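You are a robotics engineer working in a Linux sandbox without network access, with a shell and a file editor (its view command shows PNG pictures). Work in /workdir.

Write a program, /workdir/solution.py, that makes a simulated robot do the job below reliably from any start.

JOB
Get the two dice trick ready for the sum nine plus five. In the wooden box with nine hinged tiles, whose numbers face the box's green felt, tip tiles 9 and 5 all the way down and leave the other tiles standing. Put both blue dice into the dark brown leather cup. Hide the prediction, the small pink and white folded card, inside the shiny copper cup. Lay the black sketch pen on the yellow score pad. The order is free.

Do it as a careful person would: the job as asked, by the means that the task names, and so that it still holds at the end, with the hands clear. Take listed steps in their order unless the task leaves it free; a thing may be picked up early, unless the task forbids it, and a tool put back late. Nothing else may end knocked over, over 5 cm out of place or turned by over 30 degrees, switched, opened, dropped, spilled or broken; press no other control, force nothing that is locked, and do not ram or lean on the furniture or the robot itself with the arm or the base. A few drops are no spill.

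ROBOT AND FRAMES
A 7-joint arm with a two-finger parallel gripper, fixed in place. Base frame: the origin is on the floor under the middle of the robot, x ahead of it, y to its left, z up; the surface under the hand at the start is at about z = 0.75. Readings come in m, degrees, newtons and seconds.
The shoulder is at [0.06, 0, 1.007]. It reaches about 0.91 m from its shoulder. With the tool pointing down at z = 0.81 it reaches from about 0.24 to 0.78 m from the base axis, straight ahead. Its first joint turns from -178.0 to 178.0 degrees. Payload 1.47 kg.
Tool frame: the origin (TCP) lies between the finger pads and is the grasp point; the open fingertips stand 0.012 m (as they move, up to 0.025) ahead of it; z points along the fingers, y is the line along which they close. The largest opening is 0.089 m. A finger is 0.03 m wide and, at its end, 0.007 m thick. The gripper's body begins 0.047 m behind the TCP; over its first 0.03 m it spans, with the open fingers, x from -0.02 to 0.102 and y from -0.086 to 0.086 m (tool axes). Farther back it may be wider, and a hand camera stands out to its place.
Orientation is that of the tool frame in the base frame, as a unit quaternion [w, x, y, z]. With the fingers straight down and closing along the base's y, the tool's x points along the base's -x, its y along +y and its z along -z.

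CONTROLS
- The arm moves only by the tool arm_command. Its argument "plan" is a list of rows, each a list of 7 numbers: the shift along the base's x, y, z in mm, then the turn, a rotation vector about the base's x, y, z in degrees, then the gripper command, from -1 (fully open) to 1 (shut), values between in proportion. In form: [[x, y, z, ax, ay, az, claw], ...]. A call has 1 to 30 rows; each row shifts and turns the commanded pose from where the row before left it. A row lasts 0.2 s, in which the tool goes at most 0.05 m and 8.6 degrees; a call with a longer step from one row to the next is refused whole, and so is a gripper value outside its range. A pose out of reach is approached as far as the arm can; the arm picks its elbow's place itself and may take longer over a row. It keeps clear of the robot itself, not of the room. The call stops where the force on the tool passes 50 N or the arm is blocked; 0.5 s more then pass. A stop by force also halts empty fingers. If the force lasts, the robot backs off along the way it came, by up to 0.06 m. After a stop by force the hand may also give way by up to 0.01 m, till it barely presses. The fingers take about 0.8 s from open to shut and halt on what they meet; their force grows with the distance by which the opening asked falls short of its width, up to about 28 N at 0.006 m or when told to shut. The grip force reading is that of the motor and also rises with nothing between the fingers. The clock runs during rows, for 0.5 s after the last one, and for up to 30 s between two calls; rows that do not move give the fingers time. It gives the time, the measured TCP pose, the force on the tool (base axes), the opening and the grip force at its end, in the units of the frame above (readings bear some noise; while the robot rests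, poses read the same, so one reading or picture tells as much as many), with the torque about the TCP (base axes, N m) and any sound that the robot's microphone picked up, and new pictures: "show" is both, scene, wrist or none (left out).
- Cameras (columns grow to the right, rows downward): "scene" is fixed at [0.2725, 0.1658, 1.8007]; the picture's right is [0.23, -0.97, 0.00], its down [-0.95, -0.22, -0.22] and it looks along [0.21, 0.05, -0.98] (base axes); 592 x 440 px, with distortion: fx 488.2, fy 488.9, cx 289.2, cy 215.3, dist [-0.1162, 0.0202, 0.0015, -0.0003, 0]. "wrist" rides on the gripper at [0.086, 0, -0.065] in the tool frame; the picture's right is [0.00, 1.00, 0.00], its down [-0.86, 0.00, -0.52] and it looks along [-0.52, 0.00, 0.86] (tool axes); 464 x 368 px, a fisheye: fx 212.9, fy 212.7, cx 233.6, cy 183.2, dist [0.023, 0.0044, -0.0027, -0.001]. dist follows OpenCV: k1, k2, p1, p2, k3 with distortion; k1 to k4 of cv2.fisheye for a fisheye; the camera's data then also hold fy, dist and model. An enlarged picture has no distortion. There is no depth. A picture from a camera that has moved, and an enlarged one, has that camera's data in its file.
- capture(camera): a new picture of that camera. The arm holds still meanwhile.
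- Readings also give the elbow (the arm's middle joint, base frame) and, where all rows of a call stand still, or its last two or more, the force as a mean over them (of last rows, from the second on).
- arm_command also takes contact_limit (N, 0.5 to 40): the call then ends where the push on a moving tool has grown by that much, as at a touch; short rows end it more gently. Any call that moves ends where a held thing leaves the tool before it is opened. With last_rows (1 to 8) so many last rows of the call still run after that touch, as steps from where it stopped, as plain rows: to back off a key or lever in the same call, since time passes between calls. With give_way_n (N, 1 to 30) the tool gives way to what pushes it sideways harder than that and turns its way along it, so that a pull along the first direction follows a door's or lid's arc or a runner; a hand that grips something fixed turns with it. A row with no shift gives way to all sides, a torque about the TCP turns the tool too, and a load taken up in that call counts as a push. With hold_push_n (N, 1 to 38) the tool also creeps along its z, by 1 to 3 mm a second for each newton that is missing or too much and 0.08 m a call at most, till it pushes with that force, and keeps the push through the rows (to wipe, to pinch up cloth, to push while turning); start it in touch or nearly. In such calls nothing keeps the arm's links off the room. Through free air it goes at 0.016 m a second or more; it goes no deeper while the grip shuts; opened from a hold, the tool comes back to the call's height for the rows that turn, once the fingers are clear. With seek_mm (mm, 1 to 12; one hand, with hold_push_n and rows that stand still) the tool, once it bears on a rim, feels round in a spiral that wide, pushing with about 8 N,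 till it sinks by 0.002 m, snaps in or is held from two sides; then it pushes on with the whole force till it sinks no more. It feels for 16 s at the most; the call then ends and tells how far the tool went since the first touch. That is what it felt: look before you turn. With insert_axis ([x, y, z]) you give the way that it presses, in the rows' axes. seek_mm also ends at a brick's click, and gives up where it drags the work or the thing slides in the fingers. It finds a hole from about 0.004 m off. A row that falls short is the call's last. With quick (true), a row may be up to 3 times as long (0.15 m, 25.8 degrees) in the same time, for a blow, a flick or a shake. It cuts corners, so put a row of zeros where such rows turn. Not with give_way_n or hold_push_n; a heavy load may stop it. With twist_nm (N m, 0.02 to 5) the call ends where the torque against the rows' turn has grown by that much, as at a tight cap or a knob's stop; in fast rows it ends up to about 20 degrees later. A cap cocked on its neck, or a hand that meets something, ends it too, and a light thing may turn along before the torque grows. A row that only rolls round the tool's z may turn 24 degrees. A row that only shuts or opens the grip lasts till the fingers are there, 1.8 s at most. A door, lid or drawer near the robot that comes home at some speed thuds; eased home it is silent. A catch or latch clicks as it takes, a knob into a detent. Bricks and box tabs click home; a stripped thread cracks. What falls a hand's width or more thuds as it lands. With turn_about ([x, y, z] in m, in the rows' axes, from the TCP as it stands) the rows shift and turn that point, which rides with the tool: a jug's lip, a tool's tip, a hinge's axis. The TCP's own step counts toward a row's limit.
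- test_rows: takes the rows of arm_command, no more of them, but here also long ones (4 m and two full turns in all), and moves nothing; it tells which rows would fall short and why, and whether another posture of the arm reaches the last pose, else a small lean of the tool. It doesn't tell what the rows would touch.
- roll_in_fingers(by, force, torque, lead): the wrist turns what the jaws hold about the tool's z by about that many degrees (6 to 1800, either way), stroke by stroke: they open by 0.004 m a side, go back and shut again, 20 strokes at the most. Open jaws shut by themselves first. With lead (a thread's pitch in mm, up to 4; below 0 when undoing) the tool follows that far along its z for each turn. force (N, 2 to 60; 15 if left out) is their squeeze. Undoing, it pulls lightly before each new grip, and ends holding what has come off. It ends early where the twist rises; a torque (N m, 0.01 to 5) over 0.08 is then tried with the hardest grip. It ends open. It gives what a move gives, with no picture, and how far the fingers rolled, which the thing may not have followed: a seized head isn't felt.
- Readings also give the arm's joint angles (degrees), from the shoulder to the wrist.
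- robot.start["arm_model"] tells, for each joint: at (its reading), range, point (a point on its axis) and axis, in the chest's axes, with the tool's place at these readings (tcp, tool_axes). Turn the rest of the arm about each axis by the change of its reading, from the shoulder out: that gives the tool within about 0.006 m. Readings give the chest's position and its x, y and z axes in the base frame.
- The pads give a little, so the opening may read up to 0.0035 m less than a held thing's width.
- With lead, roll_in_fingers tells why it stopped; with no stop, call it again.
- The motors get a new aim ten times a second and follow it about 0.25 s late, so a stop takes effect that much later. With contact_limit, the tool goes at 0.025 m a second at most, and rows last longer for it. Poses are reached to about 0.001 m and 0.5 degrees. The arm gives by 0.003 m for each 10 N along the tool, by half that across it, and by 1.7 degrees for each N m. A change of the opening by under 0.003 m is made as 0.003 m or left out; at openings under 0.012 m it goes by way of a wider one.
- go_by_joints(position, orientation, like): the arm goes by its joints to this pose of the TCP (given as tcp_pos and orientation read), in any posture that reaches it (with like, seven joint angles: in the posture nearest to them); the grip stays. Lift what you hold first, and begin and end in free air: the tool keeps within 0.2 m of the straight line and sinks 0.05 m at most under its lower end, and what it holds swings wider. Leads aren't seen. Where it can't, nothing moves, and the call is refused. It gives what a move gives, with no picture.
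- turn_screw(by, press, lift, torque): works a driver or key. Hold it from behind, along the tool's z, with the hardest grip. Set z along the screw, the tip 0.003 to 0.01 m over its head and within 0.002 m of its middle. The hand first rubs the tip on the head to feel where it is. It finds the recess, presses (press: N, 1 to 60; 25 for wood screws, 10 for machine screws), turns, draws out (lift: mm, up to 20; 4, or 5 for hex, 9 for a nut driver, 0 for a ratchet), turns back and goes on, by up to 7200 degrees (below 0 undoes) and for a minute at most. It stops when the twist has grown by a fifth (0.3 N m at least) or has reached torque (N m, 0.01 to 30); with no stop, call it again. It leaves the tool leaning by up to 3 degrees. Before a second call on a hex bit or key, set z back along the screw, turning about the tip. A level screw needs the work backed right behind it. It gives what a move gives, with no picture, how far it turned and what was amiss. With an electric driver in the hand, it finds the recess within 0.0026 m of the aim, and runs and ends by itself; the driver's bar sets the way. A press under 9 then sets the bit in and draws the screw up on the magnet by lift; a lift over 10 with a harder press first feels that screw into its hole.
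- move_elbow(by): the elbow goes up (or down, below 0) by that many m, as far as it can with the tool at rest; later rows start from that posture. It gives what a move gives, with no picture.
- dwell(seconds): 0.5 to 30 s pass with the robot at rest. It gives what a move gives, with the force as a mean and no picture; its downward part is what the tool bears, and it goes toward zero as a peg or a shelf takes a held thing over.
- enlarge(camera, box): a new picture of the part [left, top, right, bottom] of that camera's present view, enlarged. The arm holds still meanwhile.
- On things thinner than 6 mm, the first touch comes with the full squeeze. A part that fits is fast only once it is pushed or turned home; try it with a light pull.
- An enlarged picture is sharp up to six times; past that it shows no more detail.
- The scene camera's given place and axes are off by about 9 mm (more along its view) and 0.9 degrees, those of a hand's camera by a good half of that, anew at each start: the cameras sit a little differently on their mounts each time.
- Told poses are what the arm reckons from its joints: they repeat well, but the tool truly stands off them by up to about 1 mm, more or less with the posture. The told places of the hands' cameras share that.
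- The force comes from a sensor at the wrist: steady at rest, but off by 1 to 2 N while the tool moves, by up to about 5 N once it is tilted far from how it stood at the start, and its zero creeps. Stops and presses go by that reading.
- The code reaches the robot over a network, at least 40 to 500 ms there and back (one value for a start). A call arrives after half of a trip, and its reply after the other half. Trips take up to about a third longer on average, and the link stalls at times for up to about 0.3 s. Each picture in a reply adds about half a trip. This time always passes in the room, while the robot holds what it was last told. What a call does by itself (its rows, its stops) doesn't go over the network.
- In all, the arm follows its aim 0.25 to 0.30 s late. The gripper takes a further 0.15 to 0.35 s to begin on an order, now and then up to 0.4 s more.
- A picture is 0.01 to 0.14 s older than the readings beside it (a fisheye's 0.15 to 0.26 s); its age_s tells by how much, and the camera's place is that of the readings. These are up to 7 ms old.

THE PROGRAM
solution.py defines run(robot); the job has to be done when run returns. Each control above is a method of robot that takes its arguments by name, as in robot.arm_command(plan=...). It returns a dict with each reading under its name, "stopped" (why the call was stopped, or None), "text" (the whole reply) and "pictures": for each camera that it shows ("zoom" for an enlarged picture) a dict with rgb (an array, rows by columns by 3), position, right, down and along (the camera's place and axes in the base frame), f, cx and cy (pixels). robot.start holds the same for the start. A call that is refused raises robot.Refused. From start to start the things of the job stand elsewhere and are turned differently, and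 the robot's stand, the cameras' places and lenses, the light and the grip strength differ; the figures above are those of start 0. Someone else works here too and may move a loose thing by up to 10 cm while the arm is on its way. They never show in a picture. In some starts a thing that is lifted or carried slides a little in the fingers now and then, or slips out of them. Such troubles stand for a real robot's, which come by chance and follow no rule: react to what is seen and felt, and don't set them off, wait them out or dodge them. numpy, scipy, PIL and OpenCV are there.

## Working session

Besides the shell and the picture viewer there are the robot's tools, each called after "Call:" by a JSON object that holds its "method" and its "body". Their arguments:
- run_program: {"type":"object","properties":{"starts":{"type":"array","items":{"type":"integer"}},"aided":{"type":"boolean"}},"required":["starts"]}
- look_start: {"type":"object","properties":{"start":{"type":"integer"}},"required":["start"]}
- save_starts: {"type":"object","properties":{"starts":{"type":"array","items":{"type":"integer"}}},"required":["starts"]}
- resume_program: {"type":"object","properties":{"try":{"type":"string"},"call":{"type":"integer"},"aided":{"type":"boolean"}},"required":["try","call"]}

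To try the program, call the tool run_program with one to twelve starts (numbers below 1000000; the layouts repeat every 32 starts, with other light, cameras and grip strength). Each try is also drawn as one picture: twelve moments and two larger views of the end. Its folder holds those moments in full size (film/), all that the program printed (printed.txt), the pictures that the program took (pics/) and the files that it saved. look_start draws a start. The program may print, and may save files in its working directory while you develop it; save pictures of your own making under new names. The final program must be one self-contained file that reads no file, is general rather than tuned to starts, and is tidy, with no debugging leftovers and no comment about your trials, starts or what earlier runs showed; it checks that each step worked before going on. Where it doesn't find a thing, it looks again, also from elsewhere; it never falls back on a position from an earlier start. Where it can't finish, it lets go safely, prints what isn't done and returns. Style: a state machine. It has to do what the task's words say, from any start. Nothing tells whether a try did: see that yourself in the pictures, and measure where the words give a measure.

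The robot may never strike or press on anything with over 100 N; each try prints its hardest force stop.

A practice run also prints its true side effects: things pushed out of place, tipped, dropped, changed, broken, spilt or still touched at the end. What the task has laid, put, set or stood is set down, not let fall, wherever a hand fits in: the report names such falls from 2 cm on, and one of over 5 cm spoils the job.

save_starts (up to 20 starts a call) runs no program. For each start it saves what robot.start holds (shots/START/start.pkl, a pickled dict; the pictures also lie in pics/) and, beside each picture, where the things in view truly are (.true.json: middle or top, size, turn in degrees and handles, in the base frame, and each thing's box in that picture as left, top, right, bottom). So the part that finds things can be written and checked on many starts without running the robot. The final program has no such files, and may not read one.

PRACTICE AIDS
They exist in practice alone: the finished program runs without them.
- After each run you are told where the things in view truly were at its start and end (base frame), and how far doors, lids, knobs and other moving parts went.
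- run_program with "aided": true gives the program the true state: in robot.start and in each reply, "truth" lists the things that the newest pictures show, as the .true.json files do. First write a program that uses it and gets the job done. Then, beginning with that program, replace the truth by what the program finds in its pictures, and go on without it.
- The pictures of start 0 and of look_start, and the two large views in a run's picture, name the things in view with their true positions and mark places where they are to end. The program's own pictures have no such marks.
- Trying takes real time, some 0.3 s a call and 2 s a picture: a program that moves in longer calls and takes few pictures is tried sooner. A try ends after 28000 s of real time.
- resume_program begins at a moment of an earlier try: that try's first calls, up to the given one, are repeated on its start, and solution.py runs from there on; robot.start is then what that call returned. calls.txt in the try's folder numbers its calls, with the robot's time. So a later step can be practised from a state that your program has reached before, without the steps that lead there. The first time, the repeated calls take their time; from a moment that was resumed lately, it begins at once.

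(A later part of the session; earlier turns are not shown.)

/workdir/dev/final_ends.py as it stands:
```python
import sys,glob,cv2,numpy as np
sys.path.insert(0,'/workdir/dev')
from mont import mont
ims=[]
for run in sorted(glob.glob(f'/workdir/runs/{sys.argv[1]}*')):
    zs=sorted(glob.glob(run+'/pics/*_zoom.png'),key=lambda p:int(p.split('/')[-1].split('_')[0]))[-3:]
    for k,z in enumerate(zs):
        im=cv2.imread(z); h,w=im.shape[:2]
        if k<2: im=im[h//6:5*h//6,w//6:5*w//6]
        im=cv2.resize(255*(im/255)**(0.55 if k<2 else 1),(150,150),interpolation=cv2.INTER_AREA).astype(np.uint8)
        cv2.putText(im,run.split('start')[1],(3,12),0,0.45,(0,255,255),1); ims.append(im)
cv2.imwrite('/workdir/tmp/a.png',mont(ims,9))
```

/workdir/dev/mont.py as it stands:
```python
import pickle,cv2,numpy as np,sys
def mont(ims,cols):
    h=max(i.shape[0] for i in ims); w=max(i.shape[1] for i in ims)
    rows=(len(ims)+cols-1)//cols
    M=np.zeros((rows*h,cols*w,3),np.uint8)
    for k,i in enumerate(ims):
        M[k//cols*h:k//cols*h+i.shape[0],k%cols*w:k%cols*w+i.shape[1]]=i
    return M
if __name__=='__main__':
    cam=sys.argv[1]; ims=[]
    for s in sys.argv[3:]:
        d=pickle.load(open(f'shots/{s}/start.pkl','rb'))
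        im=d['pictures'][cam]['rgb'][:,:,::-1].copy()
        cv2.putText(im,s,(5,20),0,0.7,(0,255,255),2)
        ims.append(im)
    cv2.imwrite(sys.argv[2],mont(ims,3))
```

View /workdir/tmp/a.png

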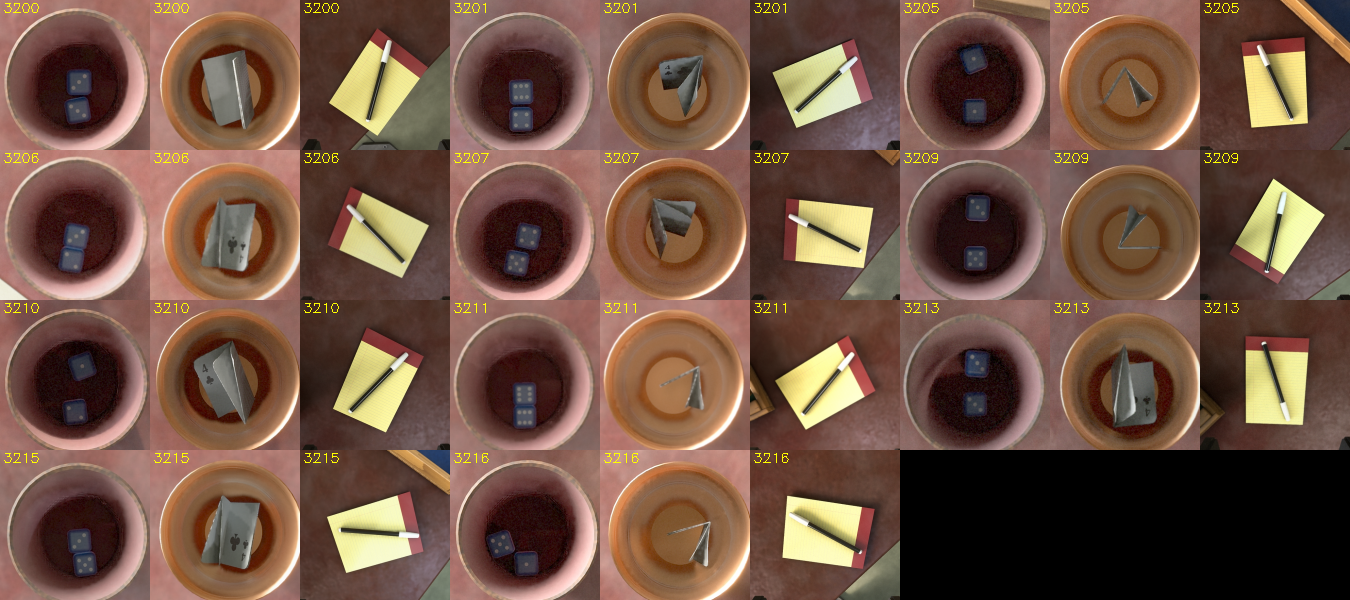

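Call:
{"method": "run_program", "body": {"starts": [3218,3219,3220,3221,3222,3223,3224,3226,3229,3230,3231]}}

```text
start 3218: the program ran to its end; ended at 324 s after 193 calls; force stops 0; side effects: none; picture: runs/032_start3218/film.png
truly, at the start (base frame, m): number nine tile middle [0.42, 0.446, 0.789], turned to -0.0 degrees (shut 0.0, open 118.0); number five tile middle [0.504, 0.363, 0.789], turned to -0.0 degrees (shut 0.0, open 118.0); blue die middle [0.468, 0.13, 0.759], turned -98.0 degrees; dice cup middle [0.133, 0.559, 0.794], turned 46.0 degrees; blue die middle [0.339, 0.132, 0.759], turned -157.0 degrees; folded card middle [0.564, 0.159, 0.75], turned 123.0 degrees; conjuring cup middle [0.24, 0.666, 0.79], turned 9.0 degrees; black sketch pen middle [0.234, 0.325, 0.755], turned -40.0 degrees; score pad middle [0.612, 0.015, 0.754], turned -174.0 degrees; number six tile middle [0.483, 0.384, 0.789], turned to -0.0 degrees (shut 0.0, open 118.0); number seven tile middle [0.462, 0.405, 0.789], turned to -0.0 degrees (shut 0.0, open 118.0); number four tile middle [0.525, 0.342, 0.789], turned to -0.0 degrees (shut 0.0, open 118.0); number eight tile middle [0.441, 0.425, 0.789], turned to -0.0 degrees (shut 0.0, open 118.0); number three tile middle [0.546, 0.321, 0.789], turned to -0.0 degrees (shut 0.0, open 118.0); number two tile middle [0.566, 0.3, 0.789], turned to -0.0 degrees (shut 0.0, open 118.0); number one tile middle [0.587, 0.279, 0.789], turned to -0.0 degrees (shut 0.0, open 118.0)
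truly, at the end (base frame, m): number nine tile middle [0.44, 0.466, 0.766], turned to 118.0 degrees (shut 0.0, open 118.0); number five tile middle [0.524, 0.383, 0.766], turned to 118.0 degrees (shut 0.0, open 118.0); blue die middle [0.14, 0.578, 0.764], turned -49.0 degrees; dice cup middle [0.133, 0.559, 0.794], turned 46.0 degrees; folded card middle [0.246, 0.662, 0.776], turned 83.0 degrees; conjuring cup middle [0.24, 0.666, 0.79], turned 9.0 degrees; black sketch pen middle [0.611, 0.02, 0.763], turned -155.0 degrees; score pad middle [0.612, 0.015, 0.754], turned -174.0 degrees; number eight tile middle [0.441, 0.425, 0.789], turned to -0.0 degrees (shut 0.0, open 118.0); number seven tile middle [0.462, 0.405, 0.789], turned to -0.0 degrees (shut 0.0, open 118.0); number six tile middle [0.483, 0.384, 0.789], turned to -0.0 degrees (shut 0.0, open 118.0); number four tile middle [0.525, 0.342, 0.789], turned to -0.0 degrees (shut 0.0, open 118.0); number tile box middle [0.551, 0.41, 0.768], turned 135.0 degrees; number three tile middle [0.546, 0.321, 0.789], turned to -0.0 degrees (shut 0.0, open 118.0); number two tile middle [0.566, 0.3, 0.789], turned to -0.0 degrees (shut 0.0, open 118.0); number one tile middle [0.587, 0.279, 0.789], turned to -0.0 degrees (shut 0.0, open 118.0)
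truly, parts that move: number nine tile turns from 0 (shut) to 118 (open) degrees: -0 at the start, -0 to 118 on the way, 118 at the end; number five tile turns from 0 (shut) to 118 (open) degrees: -0 at the start, -0 to 118 on the way, 118 at the end; number six tile turns from 0 (shut) to 118 (open) degrees: -0 at the start, -0 to -0 on the way, -0 at the end; number seven tile turns from 0 (shut) to 118 (open) degrees: -0 at the start, -0 to -0 on the way, -0 at the end; number four tile turns from 0 (shut) to 118 (open) degrees: -0 at the start, -0 to -0 on the way, -0 at the end; number eight tile turns from 0 (shut) to 118 (open) degrees: -0 at the start, -0 to -0 on the way, -0 at the end; number three tile turns from 0 (shut) to 118 (open) degrees: -0 at the start, -0 to -0 on the way, -0 at the end; number two tile turns from 0 (shut) to 118 (open) degrees: -0 at the start, -0 to -0 on the way, -0 at the end
deliver: stopped in row 12: the held thing left the tool; the commanded pose is now the measured one
The trick is ready.

start 3219: the program ran to its end; ended at 434 s after 231 calls; force stops 0; side effects: none; picture: runs/032_start3219/film.png
truly, at the start (base frame, m): number nine tile middle [0.491, 0.446, 0.789], turned to -0.0 degrees (shut 0.0, open 118.0); number five tile middle [0.575, 0.363, 0.789], turned to -0.0 degrees (shut 0.0, open 118.0); blue die middle [0.504, 0.241, 0.759], turned 158.0 degrees; dice cup middle [0.189, 0.583, 0.794], turned -142.0 degrees; blue die middle [0.397, 0.161, 0.759], turned 64.0 degrees; folded card middle [0.71, 0.138, 0.75], turned 48.0 degrees; conjuring cup middle [0.372, 0.55, 0.79], turned 54.0 degrees; black sketch pen middle [0.304, 0.325, 0.755], turned -40.0 degrees; score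 pad middle [0.742, 0.036, 0.754], turned -42.0 degrees
truly, at the end (base frame, m): number nine tile middle [0.511, 0.466, 0.766], turned to 118.0 degrees (shut 0.0, open 118.0); number five tile middle [0.594, 0.383, 0.766], turned to 118.0 degrees (shut 0.0, open 118.0); dice cup middle [0.189, 0.583, 0.794], turned -142.0 degrees; folded card middle [0.365, 0.555, 0.776], turned -2.0 degrees; conjuring cup middle [0.372, 0.55, 0.79], turned 53.0 degrees; black sketch pen middle [0.737, 0.032, 0.763], turned -152.0 degrees; score pad middle [0.742, 0.036, 0.754], turned -42.0 degrees; number eight tile middle [0.512, 0.425, 0.789], turned to -0.0 degrees (shut 0.0, open 118.0); number seven tile middle [0.533, 0.405, 0.789], turned to -0.0 degrees (shut 0.0, open 118.0); folded card leaf middle [0.38, 0.551, 0.776], turned to -0.5 degrees (shut -50.0, open 120.0); number six tile middle [0.554, 0.384, 0.789], turned to -0.0 degrees (shut 0.0, open 118.0); number four tile middle [0.595, 0.342, 0.789], turned to -0.0 degrees (shut 0.0, open 118.0); number tile box middle [0.622, 0.41, 0.768], turned 135.0 degrees; number three tile middle [0.616, 0.321, 0.789], turned to -0.0 degrees (shut 0.0, open 118.0); number two tile middle [0.637, 0.3, 0.789], turned to -0.0 degrees (shut 0.0, open 118.0); number one tile middle [0.658, 0.279, 0.789], turned to -0.0 degrees (shut 0.0, open 118.0)
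truly, parts that move: number nine tile turns from 0 (shut) to 118 (open) degrees: -0 at the start, -0 to 118 on the way, 118 at the end; number five tile turns from 0 (shut) to 118 (open) degrees: -0 at the start, -0 to 118 on the way, 118 at the end; number eight tile turns from 0 (shut) to 118 (open) degrees: -0 at the start, -0 to -0 on the way, -0 at the end; number seven tile turns from 0 (shut) to 118 (open) degrees: -0 at the start, -0 to -0 on the way, -0 at the end; number six tile turns from 0 (shut) to 118 (open) degrees: -0 at the start, -0 to -0 on the way, -0 at the end; number four tile turns from 0 (shut) to 118 (open) degrees: -0 at the start, -0 to -0 on the way, -0 at the end; number three tile turns from 0 (shut) to 118 (open) degrees: -0 at the start, -0 to -0 on the way, -0 at the end; number one tile turns from 0 (shut) to 118 (open) degrees: -0 at the start, -0 to -0 on the way, -0 at the end
pick: the fingers missed the card
deliver: stopped in row 5: the held thing left the tool; the commanded pose is now the measured one
The trick is ready.

start 3220: the program ran to its end; ended at 325 s after 196 calls; force stops 0; side effects: none; picture: runs/032_start3220/film.png
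truly, at the start (base frame, m): number nine tile middle [0.526, 0.482, 0.789], turned to -0.0 degrees (shut 0.0, open 118.0); number five tile middle [0.61, 0.398, 0.789], turned to -0.0 degrees (shut 0.0, open 118.0); blue die middle [0.243, 0.375, 0.759], turned 157.0 degrees; dice cup middle [0.285, 0.539, 0.794], turned 124.0 degrees; blue die middle [0.464, 0.234, 0.759], turned -107.0 degrees; folded card middle [0.524, 0.224, 0.75], turned 26.0 degrees; conjuring cup middle [0.347, 0.801, 0.79], turned 123.0 degrees; black sketch pen middle [0.34, 0.36, 0.755], turned -40.0 degrees; score pad middle [0.792, 0.057, 0.754], turned 23.0 degrees; pen cap middle [0.296, 0.397, 0.755], turned -40.0 degrees; number eight tile middle [0.547, 0.461, 0.789], turned to -0.0 degrees (shut 0.0, open 118.0); folded card leaf middle [0.527, 0.217, 0.764], turned to 0.3 degrees (shut -50.0, open 120.0); number seven tile middle [0.568, 0.44, 0.789], turned to -0.0 degrees (shut 0.0, open 118.0)
truly, at the end (base frame, m): number nine tile middle [0.546, 0.501, 0.766], turned to 118.0 degrees (shut 0.0, open 118.0); number five tile middle [0.63, 0.418, 0.766], turned to 118.0 degrees (shut 0.0, open 118.0); blue die middle [0.278, 0.519, 0.764], turned 164.0 degrees; dice cup middle [0.285, 0.539, 0.794], turned 124.0 degrees; blue die middle [0.281, 0.543, 0.764], turned -70.0 degrees; folded card middle [0.352, 0.806, 0.776], turned 1.0 degrees; conjuring cup middle [0.347, 0.801, 0.79], turned 123.0 degrees; black sketch pen middle [0.792, 0.058, 0.763], turned 43.0 degrees; score pad middle [0.792, 0.057, 0.754], turned 23.0 degrees; number eight tile middle [0.547, 0.461, 0.789], turned to -0.0 degrees (shut 0.0, open 118.0); number seven tile middle [0.568, 0.44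, 0.789], turned to -0.0 degrees (shut 0.0, open 118.0); number six tile middle [0.589, 0.419, 0.789], turned to -0.0 degrees (shut 0.0, open 118.0); number four tile middle [0.631, 0.377, 0.789], turned to -0.0 degrees (shut 0.0, open 118.0); number three tile middle [0.652, 0.357, 0.789], turned to -0.0 degrees (shut 0.0, open 118.0); number tile box middle [0.657, 0.446, 0.768], turned 135.0 degrees; number two tile middle [0.673, 0.336, 0.789], turned to -0.0 degrees (shut 0.0, open 118.0)
truly, parts that move: number nine tile turns from 0 (shut) to 118 (open) degrees: -0 at the start, -0 to 118 on the way, 118 at the end; number five tile turns from 0 (shut) to 118 (open) degrees: -0 at the start, -0 to 118 on the way, 118 at the end; number eight tile turns from 0 (shut) to 118 (open) degrees: -0 at the start, -0 to -0 on the way, -0 at the end; folded card leaf turns from -50 (shut) to 120 (open) degrees: 0.3 at the start, -13.1 to 5 on the way, -3.5 at the end; number seven tile turns from 0 (shut) to 118 (open) degrees: -0 at the start, -0 to -0 on the way, -0 at the end; number six tile turns from 0 (shut) to 118 (open) degrees: -0 at the start, -0 to -0 on the way, -0 at the end; number four tile turns from 0 (shut) to 118 (open) degrees: -0 at the start, -0 to -0 on the way, -0 at the end; number three tile turns from 0 (shut) to 118 (open) degrees: -0 at the start, -0 to -0 on the way, -0 at the end
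deliver: stopped in row 13: the held thing left the tool; the commanded pose is now the measured one
The trick is ready.

start 3221: the program ran to its end; ended at 259 s after 178 calls; force stops 0; side effects: none; picture: runs/032_start3221/film.png
truly, at the start (base frame, m): number nine tile middle [0.597, 0.27, 0.789], turned to -0.0 degrees (shut 0.0, open 118.0); number five tile middle [0.681, 0.186, 0.789], turned to -0.0 degrees (shut 0.0, open 118.0); blue die middle [0.605, 0.111, 0.759], turned -29.0 degrees; dice cup middle [0.455, 0.297, 0.794], turned 133.0 degrees; blue die middle [0.701, 0.061, 0.759], turned -89.0 degrees; folded card middle [0.6, -0.073, 0.75], turned 122.0 degrees; conjuring cup middle [0.543, 0.649, 0.79], turned 9.0 degrees; black sketch pen middle [0.411, 0.148, 0.755], turned -40.0 degrees; score pad middle [0.8, -0.104, 0.754], turned -141.0 degrees; pen cap middle [0.367, 0.185, 0.755], turned -40.0 degrees; number eight tile middle [0.618, 0.249, 0.789], turned to -0.0 degrees (shut 0.0, open 118.0); number seven tile middle [0.639, 0.228, 0.789], turned to -0.0 degrees (shut 0.0, open 118.0)
truly, at the end (base frame, m): number nine tile middle [0.617, 0.289, 0.766], turned to 118.0 degrees (shut 0.0, open 118.0); number five tile middle [0.701, 0.206, 0.766], turned to 118.0 degrees (shut 0.0, open 118.0); blue die middle [0.434, 0.292, 0.764], turned 21.0 degrees; dice cup middle [0.455, 0.297, 0.794], turned 133.0 degrees; blue die middle [0.453, 0.299, 0.764], turned -40.0 degrees; folded card middle [0.545, 0.647, 0.784], turned -134.0 degrees; conjuring cup middle [0.543, 0.649, 0.79], turned 9.0 degrees; black sketch pen middle [0.802, -0.109, 0.763], turned -72.0 degrees; score pad middle [0.8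, -0.104, 0.754], turned -141.0 degrees; folded card leaf middle [0.536, 0.655, 0.788], turned to -9.9 degrees (shut -50.0, open 120.0); number eight tile middle [0.618, 0.249, 0.789], turned to -0.0 degrees (shut 0.0, open 118.0); white die middle [0.24, 0.658, 0.758], turned 5.0 degrees; number seven tile middle [0.639, 0.228, 0.789], turned to -0.0 degrees (shut 0.0, open 118.0); white die middle [0.222, 0.718, 0.758], turned -65.0 degrees; white die middle [0.177, 0.672, 0.758], turned -33.0 degrees
truly, parts that move: number nine tile turns from 0 (shut) to 118 (open) degrees: -0 at the start, -0 to 118 on the way, 118 at the end; number five tile turns from 0 (shut) to 118 (open) degrees: -0 at the start, -0 to 118 on the way, 118 at the end; number eight tile turns from 0 (shut) to 118 (open) degrees: -0 at the start, -0 to -0 on the way, -0 at the end; number seven tile turns from 0 (shut) to 118 (open) degrees: -0 at the start, -0 to -0 on the way, -0 at the end; dice drawer slides from 0 (shut) to 300 (open) mm: 0 at the start, 0 to 0 on the way, 0 at the end; number six tile turns from 0 (shut) to 118 (open) degrees: -0 at the start, -0 to -0 on the way, -0 at the end; number four tile turns from 0 (shut) to 118 (open) degrees: -0 at the start, -0 to -0 on the way, -0 at the end; number three tile turns from 0 (shut) to 118 (open) degrees: -0 at the start, -0 to -0 on the way, -0 at the end
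The trick is ready.

start 3222: the program ran to its end; ended at 286 s after 176 calls; force stops 0; side effects: none; picture: runs/032_start3222/film.png
truly, at the start (base frame, m): number nine tile middle [0.42, 0.446, 0.789], turned to -0.0 degrees (shut 0.0, open 118.0); number five tile middle [0.504, 0.363, 0.789], turned to -0.0 degrees (shut 0.0, open 118.0); blue die middle [0.284, 0.246, 0.759], turned -97.0 degrees; dice cup middle [0.256, 0.564, 0.794], turned -11.0 degrees; blue die middle [0.206, 0.285, 0.759], turned -130.0 degrees; folded card middle [0.334, 0.275, 0.75], turned -134.0 degrees; conjuring cup middle [0.404, 0.585, 0.79], turned 133.0 degrees; black sketch pen middle [0.234, 0.325, 0.755], turned -40.0 degrees; score pad middle [0.71, 0.036, 0.754], turned 38.0 degrees; pen cap middle [0.19, 0.362, 0.755], turned -40.0 degrees; folded card leaf middle [0.328, 0.28, 0.764], turned to 0.3 degrees (shut -50.0, open 120.0)
truly, at the end (base frame, m): number nine tile middle [0.44, 0.466, 0.766], turned to 118.0 degrees (shut 0.0, open 118.0); number five tile middle [0.524, 0.383, 0.766], turned to 118.0 degrees (shut 0.0, open 118.0); blue die middle [0.255, 0.567, 0.764], turned -19.0 degrees; dice cup middle [0.256, 0.564, 0.794], turned -11.0 degrees; folded card middle [0.397, 0.583, 0.776], turned 105.0 degrees; conjuring cup middle [0.404, 0.585, 0.79], turned 133.0 degrees; black sketch pen middle [0.706, 0.036, 0.763], turned 147.0 degrees; score pad middle [0.71, 0.036, 0.754], turned 38.0 degrees; number eight tile middle [0.441, 0.425, 0.789], turned to -0.0 degrees (shut 0.0, open 118.0); number seven tile middle [0.462, 0.405, 0.789], turned to -0.0 degrees (shut 0.0, open 118.0); number six tile middle [0.483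, 0.384, 0.789], turned to -0.0 degrees (shut 0.0, open 118.0); folded card leaf middle [0.395, 0.598, 0.776], turned to -2.3 degrees (shut -50.0, open 120.0); number four tile middle [0.525, 0.342, 0.789], turned to -0.0 degrees (shut 0.0, open 118.0); number tile box middle [0.551, 0.41, 0.768], turned 135.0 degrees; number three tile middle [0.546, 0.321, 0.789], turned to -0.0 degrees (shut 0.0, open 118.0); number two tile middle [0.566, 0.3, 0.789], turned to -0.0 degrees (shut 0.0, open 118.0)
truly, parts that move: number nine tile turns from 0 (shut) to 118 (open) degrees: -0 at the start, -0 to 118 on the way, 118 at the end; number five tile turns from 0 (shut) to 118 (open) degrees: -0 at the start, -0 to 118 on the way, 118 at the end; folded card leaf turns from -50 (shut) to 120 (open) degrees: 0.3 at the start, -2.3 to 1.6 on the way, -2.3 at the end; number eight tile turns from 0 (shut) to 118 (open) degrees: -0 at the start, -0 to -0 on the way, -0 at the end; number seven tile turns from 0 (shut) to 118 (open) degrees: -0 at the start, -0 to -0 on the way, -0 at the end; number six tile turns from 0 (shut) to 118 (open) degrees: -0 at the start, -0 to -0 on the way, -0 at the end; number four tile turns from 0 (shut) to 118 (open) degrees: -0 at the start, -0 to -0 on the way, -0 at the end; number three tile turns from 0 (shut) to 118 (open) degrees: -0 at the start, -0 to -0 on the way, -0 at the end
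The trick is ready.

start 3223: the program ran to its end; ended at 243 s after 175 calls; force stops 0; side effects: none; picture: runs/032_start3223/film.png
truly, at the start (base frame, m): number nine tile middle [0.456, 0.552, 0.789], turned to -0.0 degrees (shut 0.0, open 118.0); number five tile middle [0.539, 0.469, 0.789], turned to -0.0 degrees (shut 0.0, open 118.0); blue die middle [0.189, 0.57, 0.759], turned 101.0 degrees; dice cup middle [0.271, 0.588, 0.794], turned -136.0 degrees; blue die middle [0.379, 0.561, 0.759], turned 56.0 degrees; folded card middle [0.541, 0.354, 0.75], turned 46.0 degrees; conjuring cup middle [0.36, 0.76, 0.79], turned -180.0 degrees; black sketch pen middle [0.269, 0.431, 0.755], turned -40.0 degrees; score pad middle [0.58, 0.206, 0.754], turned -88.0 degrees; number seven tile middle [0.497, 0.511, 0.789], turned to -0.0 degrees (shut 0.0, open 118.0); number eight tile middle [0.477, 0.531, 0.789], turned to -0.0 degrees (shut 0.0, open 118.0); number six tile middle [0.518, 0.49, 0.789], turned to -0.0 degrees (shut 0.0, open 118.0); number four tile middle [0.56, 0.448, 0.789], turned to -0.0 degrees (shut 0.0, open 118.0); number three tile middle [0.581, 0.427, 0.789], turned to -0.0 degrees (shut 0.0, open 118.0); pen cap middle [0.225, 0.468, 0.755], turned -40.0 degrees; folded card leaf middle [0.547, 0.348, 0.764], turned to 0.3 degrees (shut -50.0, open 120.0)
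truly, at the end (base frame, m): number nine tile middle [0.476, 0.572, 0.766], turned to 118.0 degrees (shut 0.0, open 118.0); number five tile middle [0.559, 0.489, 0.766], turned to 118.0 degrees (shut 0.0, open 118.0); blue die middle [0.269, 0.576, 0.764], turned 160.0 degrees; dice cup middle [0.271, 0.588, 0.794], turned -136.0 degrees; blue die middle [0.279, 0.607, 0.764], turned 171.0 degrees; folded card middle [0.365, 0.765, 0.776], turned -74.0 degrees; conjuring cup middle [0.36, 0.76, 0.79], turned -180.0 degrees; black sketch pen middle [0.579, 0.203, 0.763], turned -158.0 degrees; score pad middle [0.58, 0.206, 0.754], turned -88.0 degrees; number eight tile middle [0.477, 0.531, 0.789], turned to -0.0 degrees (shut 0.0, open 118.0); number seven tile middle [0.497, 0.511, 0.789], turned to -0.0 degrees (shut 0.0, open 118.0); number six tile middle [0.518, 0.49, 0.789], turned to -0.0 degrees (shut 0.0, open 118.0); number four tile middle [0.56, 0.448, 0.789], turned to -0.0 degrees (shut 0.0, open 118.0); number three tile middle [0.581, 0.427, 0.789], turned to -0.0 degrees (shut 0.0, open 118.0); number two tile middle [0.602, 0.406, 0.789], turned to -0.0 degrees (shut 0.0, open 118.0); number tile box middle [0.587, 0.516, 0.768], turned 135.0 degrees
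truly, parts that move: number nine tile turns from 0 (shut) to 118 (open) degrees: -0 at the start, -0 to 118 on the way, 118 at the end; number five tile turns from 0 (shut) to 118 (open) degrees: -0 at the start, -0 to 118 on the way, 118 at the end; number seven tile turns from 0 (shut) to 118 (open) degrees: -0 at the start, -0 to -0 on the way, -0 at the end; number eight tile turns from 0 (shut) to 118 (open) degrees: -0 at the start, -0 to -0 on the way, -0 at the end; number six tile turns from 0 (shut) to 118 (open) degrees: -0 at the start, -0 to -0 on the way, -0 at the end; number four tile turns from 0 (shut) to 118 (open) degrees: -0 at the start, -0 to -0 on the way, -0 at the end; number three tile turns from 0 (shut) to 118 (open) degrees: -0 at the start, -0 to -0 on the way, -0 at the end; folded card leaf turns from -50 (shut) to 120 (open) degrees: 0.3 at the start, -2.9 to 5.1 on the way, -2.9 at the end
The trick is ready.

start 3224: the program ran to its end; ended at 291 s after 204 calls; force stops 0; side effects: none; picture: runs/032_start3224/film.png
truly, at the start (base frame, m): number nine tile middle [0.456, 0.482, 0.789], turned to -0.0 degrees (shut 0.0, open 118.0); number five tile middle [0.539, 0.398, 0.789], turned to -0.0 degrees (shut 0.0, open 118.0); blue die middle [0.355, 0.276, 0.759], turned 62.0 degrees; dice cup middle [0.235, 0.664, 0.794], turned -70.0 degrees; blue die middle [0.476, 0.199, 0.759], turned -125.0 degrees; folded card middle [0.378, 0.387, 0.75], turned 69.0 degrees; conjuring cup middle [0.412, 0.616, 0.79], turned 96.0 degrees; black sketch pen middle [0.269, 0.36, 0.755], turned -40.0 degrees; score pad middle [0.605, 0.103, 0.754], turned -97.0 degrees; pen cap middle [0.225, 0.397, 0.755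], turned -40.0 degrees
truly, at the end (base frame, m): number nine tile middle [0.476, 0.501, 0.766], turned to 118.0 degrees (shut 0.0, open 118.0); number five tile middle [0.559, 0.418, 0.766], turned to 118.0 degrees (shut 0.0, open 118.0); dice cup middle [0.235, 0.664, 0.794], turned -70.0 degrees; blue die middle [0.241, 0.661, 0.764], turned -111.0 degrees; folded card middle [0.412, 0.617, 0.788], turned 77.0 degrees; conjuring cup middle [0.412, 0.616, 0.79], turned 96.0 degrees; black sketch pen middle [0.601, 0.1, 0.763], turned -167.0 degrees; score pad middle [0.605, 0.103, 0.754], turned -97.0 degrees; number eight tile middle [0.477, 0.461, 0.789], turned to -0.0 degrees (shut 0.0, open 118.0); number seven tile middle [0.497, 0.44, 0.789], turned to -0.0 degrees (shut 0.0, open 118.0); number six tile middle [0.518, 0.419, 0.789], turned to -0.0 degrees (shut 0.0, open 118.0); folded card leaf middle [0.419, 0.611, 0.8], turned to -2.2 degrees (shut -50.0, open 120.0); number four tile middle [0.56, 0.377, 0.789], turned to -0.0 degrees (shut 0.0, open 118.0); number three tile middle [0.581, 0.356, 0.789], turned to -0.0 degrees (shut 0.0, open 118.0); number tile box middle [0.587, 0.446, 0.768], turned 135.0 degrees; number two tile middle [0.602, 0.336, 0.789], turned to -0.0 degrees (shut 0.0, open 118.0)
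truly, parts that move: number nine tile turns from 0 (shut) to 118 (open) degrees: -0 at the start, -0 to 118 on the way, 118 at the end; number five tile turns from 0 (shut) to 118 (open) degrees: -0 at the start, -0 to 118 on the way, 118 at the end; folded card leaf turns from -50 (shut) to 120 (open) degrees: 0.3 at the start, -19.5 to 4.8 on the way, -2.2 at the end; number eight tile turns from 0 (shut) to 118 (open) degrees: -0 at the start, -0 to -0 on the way, -0 at the end; number seven tile turns from 0 (shut) to 118 (open) degrees: -0 at the start, -0 to -0 on the way, -0 at the end; number six tile turns from 0 (shut) to 118 (open) degrees: -0 at the start, -0 to -0 on the way, -0 at the end; number four tile turns from 0 (shut) to 118 (open) degrees: -0 at the start, -0 to -0 on the way, -0 at the end; number three tile turns from 0 (shut) to 118 (open) degrees: -0 at the start, -0 to -0 on the way, -0 at the end
pick: stopped in row 6: the held thing left the tool; the commanded pose is now the measured one
The trick is ready.

start 3226: the program ran to its end; ended at 266 s after 177 calls; force stops 0; side effects: none; picture: runs/032_start3226/film.png
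truly, at the start (base frame, m): number nine tile middle [0.42, 0.517, 0.789], turned to -0.0 degrees (shut 0.0, open 118.0); number five tile middle [0.504, 0.434, 0.789], turned to -0.0 degrees (shut 0.0, open 118.0); blue die middle [0.356, 0.243, 0.759], turned 104.0 degrees; dice cup middle [0.095, 0.64, 0.794], turned -99.0 degrees; blue die middle [0.413, 0.379, 0.759], turned -144.0 degrees; folded card middle [0.235, 0.318, 0.75], turned 140.0 degrees; conjuring cup middle [0.212, 0.72, 0.79], turned 71.0 degrees; black sketch pen middle [0.234, 0.395, 0.755], turned -40.0 degrees; score pad middle [0.665, 0.104, 0.754], turned 52.0 degrees; folded card leaf middle [0.239, 0.323, 0.764], turned to 0.3 degrees (shut -50.0, open 120.0); pen cap middle [0.19, 0.432, 0.755], turned -40.0 degrees; number eight tile middle [0.441, 0.496, 0.789], turned to -0.0 degrees (shut 0.0, open 118.0); number seven tile middle [0.462, 0.475, 0.789], turned to -0.0 degrees (shut 0.0, open 118.0); number six tile middle [0.483, 0.454, 0.789], turned to -0.0 degrees (shut 0.0, open 118.0); number four tile middle [0.525, 0.413, 0.789], turned to -0.0 degrees (shut 0.0, open 118.0); number three tile middle [0.546, 0.392, 0.789], turned to -0.0 degrees (shut 0.0, open 118.0)
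truly, at the end (base frame, m): number nine tile middle [0.44, 0.537, 0.766], turned to 118.0 degrees (shut 0.0, open 118.0); number five tile middle [0.524, 0.453, 0.766], turned to 118.0 degrees (shut 0.0, open 118.0); dice cup middle [0.095, 0.64, 0.794], turned -99.0 degrees; blue die middle [0.094, 0.638, 0.764], turned -98.0 degrees; folded card middle [0.212, 0.735, 0.776], turned -44.0 degrees; conjuring cup middle [0.212, 0.72, 0.79], turned 71.0 degrees; black sketch pen middle [0.657, 0.106, 0.763], turned 161.0 degrees; score pad middle [0.665, 0.104, 0.754], turned 52.0 degrees; number eight tile middle [0.441, 0.496, 0.789], turned to -0.0 degrees (shut 0.0, open 118.0); number seven tile middle [0.462, 0.475, 0.789], turned to -0.0 degrees (shut 0.0, open 118.0); number six tile middle [0.483, 0.454, 0.789], turned to -0.0 degrees (shut 0.0, open 118.0); number four tile middle [0.525, 0.413, 0.789], turned to -0.0 degrees (shut 0.0, open 118.0); number three tile middle [0.546, 0.392, 0.789], turned to -0.0 degrees (shut 0.0, open 118.0); number tile box middle [0.551, 0.481, 0.768], turned 135.0 degrees; number two tile middle [0.566, 0.371, 0.789], turned to -0.0 degrees (shut 0.0, open 118.0); number one tile middle [0.587, 0.35, 0.789], turned to -0.0 degrees (shut 0.0, open 118.0)
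truly, parts that move: number nine tile turns from 0 (shut) to 118 (open) degrees: -0 at the start, -0 to 118 on the way, 118 at the end; number five tile turns from 0 (shut) to 118 (open) degrees: -0 at the start, -0 to 118 on the way, 118 at the end; folded card leaf turns from -50 (shut) to 120 (open) degrees: 0.3 at the start, -2.7 to 3.4 on the way, -2.7 at the end; number eight tile turns from 0 (shut) to 118 (open) degrees: -0 at the start, -0 to -0 on the way, -0 at the end; number seven tile turns from 0 (shut) to 118 (open) degrees: -0 at the start, -0 to -0 on the way, -0 at the end; number six tile turns from 0 (shut) to 118 (open) degrees: -0 at the start, -0 to -0 on the way, -0 at the end; number four tile turns from 0 (shut) to 118 (open) degrees: -0 at the start, -0 to -0 on the way, -0 at the end; number three tile turns from 0 (shut) to 118 (open) degrees: -0 at the start, -0 to -0 on the way, -0 at the end
The trick is ready.

start 3229: the program ran to its end; ended at 251 s after 181 calls; force stops 0; side effects: none; picture: runs/032_start3229/film.png
truly, at the start (base frame, m): number nine tile middle [0.527, 0.34, 0.789], turned to -0.0 degrees (shut 0.0, open 118.0); number five tile middle [0.61, 0.257, 0.789], turned to -0.0 degrees (shut 0.0, open 118.0); blue die middle [0.543, 0.197, 0.759], turned 43.0 degrees; dice cup middle [0.424, 0.421, 0.794], turned 121.0 degrees; blue die middle [0.576, 0.032, 0.759], turned -2.0 degrees; folded card middle [0.496, 0.081, 0.75], turned -35.0 degrees; conjuring cup middle [0.446, 0.691, 0.79], turned 135.0 degrees; black sketch pen middle [0.34, 0.218, 0.755], turned -40.0 degrees; score pad middle [0.849, -0.094, 0.754], turned 121.0 degrees; number eight tile middle [0.548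, 0.319, 0.789], turned to -0.0 degrees (shut 0.0, open 118.0); pen cap middle [0.296, 0.256, 0.755], turned -40.0 degrees; number seven tile middle [0.568, 0.298, 0.789], turned to -0.0 degrees (shut 0.0, open 118.0); number six tile middle [0.589, 0.277, 0.789], turned to -0.0 degrees (shut 0.0, open 118.0); folded card leaf middle [0.492, 0.075, 0.764], turned to 0.3 degrees (shut -50.0, open 120.0); number four tile middle [0.631, 0.236, 0.789], turned to -0.0 degrees (shut 0.0, open 118.0); number three tile middle [0.652, 0.215, 0.789], turned to -0.0 degrees (shut 0.0, open 118.0)
truly, at the end (base frame, m): number nine tile middle [0.546, 0.36, 0.766], turned to 118.0 degrees (shut 0.0, open 118.0); number five tile middle [0.63, 0.276, 0.766], turned to 118.0 degrees (shut 0.0, open 118.0); blue die middle [0.428, 0.429, 0.764], turned 165.0 degrees; dice cup middle [0.424, 0.421, 0.794], turned 121.0 degrees; blue die middle [0.41, 0.404, 0.764], turned 3.0 degrees; folded card middle [0.452, 0.693, 0.776], turned -89.0 degrees; conjuring cup middle [0.446, 0.691, 0.79], turned 135.0 degrees; black sketch pen middle [0.854, -0.093, 0.763], turned 12.0 degrees; score pad middle [0.849, -0.094, 0.754], turned 121.0 degrees; number eight tile middle [0.548, 0.319, 0.789], turned to -0.0 degrees (shut 0.0, open 118.0); number seven tile middle [0.568, 0.298, 0.789], turned to -0.0 degrees (shut 0.0, open 118.0); folded card leaf middle [0.454, 0.678, 0.776], turned to -3.0 degrees (shut -50.0, open 120.0); number six tile middle [0.589, 0.277, 0.789], turned to -0.0 degrees (shut 0.0, open 118.0); number tile box middle [0.658, 0.304, 0.768], turned 135.0 degrees; number four tile middle [0.631, 0.236, 0.789], turned to -0.0 degrees (shut 0.0, open 118.0); number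 three tile middle [0.652, 0.215, 0.789], turned to -0.0 degrees (shut 0.0, open 118.0)
truly, parts that move: number nine tile turns from 0 (shut) to 118 (open) degrees: -0 at the start, -0 to 118 on the way, 118 at the end; number five tile turns from 0 (shut) to 118 (open) degrees: -0 at the start, -0 to 118 on the way, 118 at the end; number eight tile turns from 0 (shut) to 118 (open) degrees: -0 at the start, -0 to -0 on the way, -0 at the end; number seven tile turns from 0 (shut) to 118 (open) degrees: -0 at the start, -0 to -0 on the way, -0 at the end; number six tile turns from 0 (shut) to 118 (open) degrees: -0 at the start, -0 to -0 on the way, -0 at the end; folded card leaf turns from -50 (shut) to 120 (open) degrees: 0.3 at the start, -3.3 to 1.9 on the way, -3 at the end; number four tile turns from 0 (shut) to 118 (open) degrees: -0 at the start, -0 to -0 on the way, -0 at the end; number three tile turns from 0 (shut) to 118 (open) degrees: -0 at the start, -0 to -0 on the way, -0 at the end
The trick is ready.

start 3230: the program ran to its end; ended at 254 s after 177 calls; force stops 0; side effects: none; picture: runs/032_start3230/film.png
truly, at the start (base frame, m): number nine tile middle [0.491, 0.446, 0.789], turned to -0.0 degrees (shut 0.0, open 118.0); number five tile middle [0.575, 0.363, 0.789], turned to -0.0 degrees (shut 0.0, open 118.0); blue die middle [0.286, 0.413, 0.759], turned 108.0 degrees; dice cup middle [0.164, 0.523, 0.794], turned -50.0 degrees; blue die middle [0.428, 0.299, 0.759], turned -65.0 degrees; folded card middle [0.582, 0.004, 0.75], turned -8.0 degrees; conjuring cup middle [0.25, 0.689, 0.79], turned -113.0 degrees; black sketch pen middle [0.304, 0.325, 0.755], turned -40.0 degrees; score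 pad middle [0.549, 0.146, 0.754], turned -49.0 degrees; pen cap middle [0.261, 0.362, 0.755], turned -40.0 degrees; number eight tile middle [0.512, 0.425, 0.789], turned to -0.0 degrees (shut 0.0, open 118.0); number seven tile middle [0.533, 0.405, 0.789], turned to -0.0 degrees (shut 0.0, open 118.0); number six tile middle [0.554, 0.384, 0.789], turned to -0.0 degrees (shut 0.0, open 118.0); number four tile middle [0.595, 0.342, 0.789], turned to -0.0 degrees (shut 0.0, open 118.0); number three tile middle [0.616, 0.321, 0.789], turned to -0.0 degrees (shut 0.0, open 118.0)
truly, at the end (base frame, m): number nine tile middle [0.511, 0.466, 0.766], turned to 118.0 degrees (shut 0.0, open 118.0); number five tile middle [0.594, 0.383, 0.766], turned to 118.0 degrees (shut 0.0, open 118.0); dice cup middle [0.164, 0.523, 0.794], turned -50.0 degrees; blue die middle [0.175, 0.541, 0.764], turned -1.0 degrees; folded card middle [0.255, 0.692, 0.776], turned -86.0 degrees; conjuring cup middle [0.25, 0.689, 0.79], turned -113.0 degrees; black sketch pen middle [0.545, 0.145, 0.763], turned -159.0 degrees; score pad middle [0.549, 0.146, 0.754], turned -49.0 degrees; number eight tile middle [0.512, 0.425, 0.789], turned to -0.0 degrees (shut 0.0, open 118.0); number seven tile middle [0.533, 0.405, 0.789], turned to -0.0 degrees (shut 0.0, open 118.0); number six tile middle [0.554, 0.384, 0.789], turned to -0.0 degrees (shut 0.0, open 118.0); number four tile middle [0.595, 0.342, 0.789], turned to -0.0 degrees (shut 0.0, open 118.0); number tile box middle [0.622, 0.41, 0.768], turned 135.0 degrees; number three tile middle [0.616, 0.321, 0.789], turned to -0.0 degrees (shut 0.0, open 118.0); number two tile middle [0.637, 0.3, 0.789], turned to -0.0 degrees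 (shut 0.0, open 118.0); folded card leaf middle [0.261, 0.679, 0.776], turned to -2.8 degrees (shut -50.0, open 120.0)
truly, parts that move: number nine tile turns from 0 (shut) to 118 (open) degrees: -0 at the start, -0 to 118 on the way, 118 at the end; number five tile turns from 0 (shut) to 118 (open) degrees: -0 at the start, -0 to 118 on the way, 118 at the end; number eight tile turns from 0 (shut) to 118 (open) degrees: -0 at the start, -0 to -0 on the way, -0 at the end; number seven tile turns from 0 (shut) to 118 (open) degrees: -0 at the start, -0 to -0 on the way, -0 at the end; number six tile turns from 0 (shut) to 118 (open) degrees: -0 at the start, -0 to -0 on the way, -0 at the end; number four tile turns from 0 (shut) to 118 (open) degrees: -0 at the start, -0 to -0 on the way, -0 at the end; number three tile turns from 0 (shut) to 118 (open) degrees: -0 at the start, -0 to -0 on the way, -0 at the end; number one tile turns from 0 (shut) to 118 (open) degrees: -0 at the start, -0 to -0 on the way, -0 at the end
The trick is ready.

start 3231: the program ran to its end; ended at 386 s after 206 calls; force stops 0; side effects: none; picture: runs/032_start3231/film.png
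truly, at the start (base frame, m): number nine tile middle [0.491, 0.517, 0.789], turned to -0.0 degrees (shut 0.0, open 118.0); number five tile middle [0.575, 0.434, 0.789], turned to -0.0 degrees (shut 0.0, open 118.0); blue die middle [0.52, 0.199, 0.759], turned -173.0 degrees; dice cup middle [0.342, 0.545, 0.794], turned -1.0 degrees; blue die middle [0.555, 0.12, 0.759], turned -89.0 degrees; folded card middle [0.538, 0.294, 0.75], turned 166.0 degrees; conjuring cup middle [0.304, 0.79, 0.79], turned -74.0 degrees; black sketch pen middle [0.304, 0.395, 0.755], turned -40.0 degrees; score pad middle [0.747, 0.136, 0.754], turned 148.0 degrees; folded card leaf middle [0.54, 0.302, 0.764], turned to 0.3 degrees (shut -50.0, open 120.0); number three tile middle [0.616, 0.392, 0.789], turned to -0.0 degrees (shut 0.0, open 118.0); number four tile middle [0.595, 0.413, 0.789], turned to -0.0 degrees (shut 0.0, open 118.0); number two tile middle [0.637, 0.371, 0.789], turned to -0.0 degrees (shut 0.0, open 118.0); number one tile middle [0.658, 0.35, 0.789], turned to -0.0 degrees (shut 0.0, open 118.0); number six tile middle [0.554, 0.454, 0.789], turned to -0.0 degrees (shut 0.0, open 118.0); number seven tile middle [0.533, 0.475, 0.789], turned to -0.0 degrees (shut 0.0, open 118.0)
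truly, at the end (base frame, m): number nine tile middle [0.511, 0.537, 0.766], turned to 118.0 degrees (shut 0.0, open 118.0); number five tile middle [0.594, 0.453, 0.766], turned to 118.0 degrees (shut 0.0, open 118.0); blue die middle [0.332, 0.525, 0.764], turned 68.0 degrees; dice cup middle [0.342, 0.545, 0.794], turned -1.0 degrees; blue die middle [0.344, 0.549, 0.764], turned -27.0 degrees; folded card middle [0.305, 0.789, 0.794], turned -119.0 degrees; conjuring cup middle [0.304, 0.79, 0.79], turned -74.0 degrees; black sketch pen middle [0.744, 0.132, 0.763], turned -142.0 degrees; score pad middle [0.747, 0.136, 0.754], turned 148.0 degrees; number eight tile middle [0.512, 0.496, 0.789], turned to -0.0 degrees (shut 0.0, open 118.0); number seven tile middle [0.533, 0.475, 0.789], turned to -0.0 degrees (shut 0.0, open 118.0); number six tile middle [0.554, 0.454, 0.789], turned to -0.0 degrees (shut 0.0, open 118.0); number four tile middle [0.595, 0.413, 0.789], turned to -0.0 degrees (shut 0.0, open 118.0); number three tile middle [0.616, 0.392, 0.789], turned to -0.0 degrees (shut 0.0, open 118.0); number tile box middle [0.622, 0.481, 0.768], turned 135.0 degrees; number two tile middle [0.637, 0.371, 0.789], turned to -0.0 degrees (shut 0.0, open 118.0)
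truly, parts that move: number nine tile turns from 0 (shut) to 118 (open) degrees: -0 at the start, -0 to 118 on the way, 118 at the end; number five tile turns from 0 (shut) to 118 (open) degrees: -0 at the start, -0 to 118 on the way, 118 at the end; folded card leaf turns from -50 (shut) to 120 (open) degrees: 0.3 at the start, -1.4 to 2.2 on the way, -1.4 at the end; number three tile turns from 0 (shut) to 118 (open) degrees: -0 at the start, -0 to -0 on the way, -0 at the end; number four tile turns from 0 (shut) to 118 (open) degrees: -0 at the start, -0 to -0 on the way, -0 at the end; number two tile turns from 0 (shut) to 118 (open) degrees: -0 at the start, -0 to -0 on the way, -0 at the end; number one tile turns from 0 (shut) to 118 (open) degrees: -0 at the start, -0 to -0 on the way, -0 at the end; number six tile turns from 0 (shut) to 118 (open) degrees: -0 at the start, -0 to -0 on the way, -0 at the end
pick: the fingers missed the card
The trick is ready.
```

```bash
cd /workdir; cmp solution.py runs/032_start3231/solution.py && echo same; python3 dev/final_ends.py 032; grep -c "left the tool" runs/03[12]_*/printed.txt | grep -v ":0"; grep -c "missed" runs/03[12]_*/printed.txt | grep -v ":0"; grep -L "The trick is ready" runs/03[12]_*/printed.txt | wc -l; grep -n -i "trial\|start [0-9]\|debug\|TODO" solution.py
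```

```text
same
runs/031_start3200/printed.txt:1
runs/031_start3207/printed.txt:3
runs/032_start3218/printed.txt:1
runs/032_start3219/printed.txt:1
runs/032_start3220/printed.txt:1
runs/032_start3224/printed.txt:1
runs/032_start3219/printed.txt:1
runs/032_start3231/printed.txt:1
0
451:            value, trial = max(((score(p), p) for p in map(pose.nudged, steps)), key=lambda pair: pair[0])
454:            best, pose = value, trial
```

View /workdir/tmp/a.png

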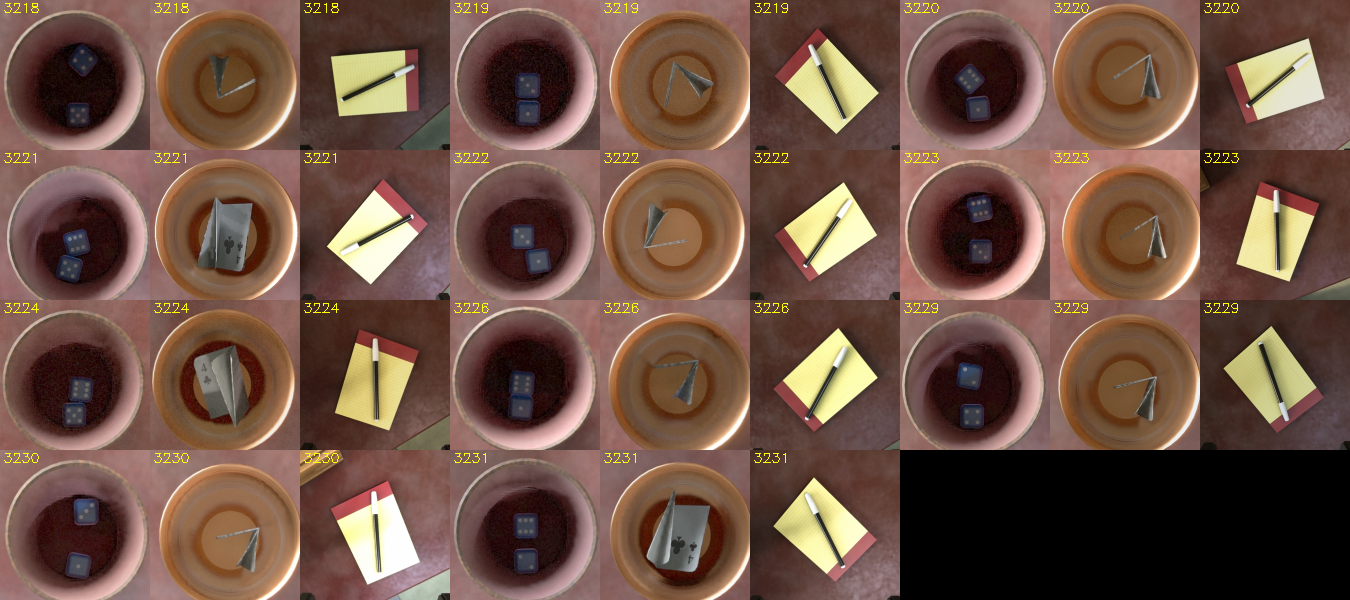

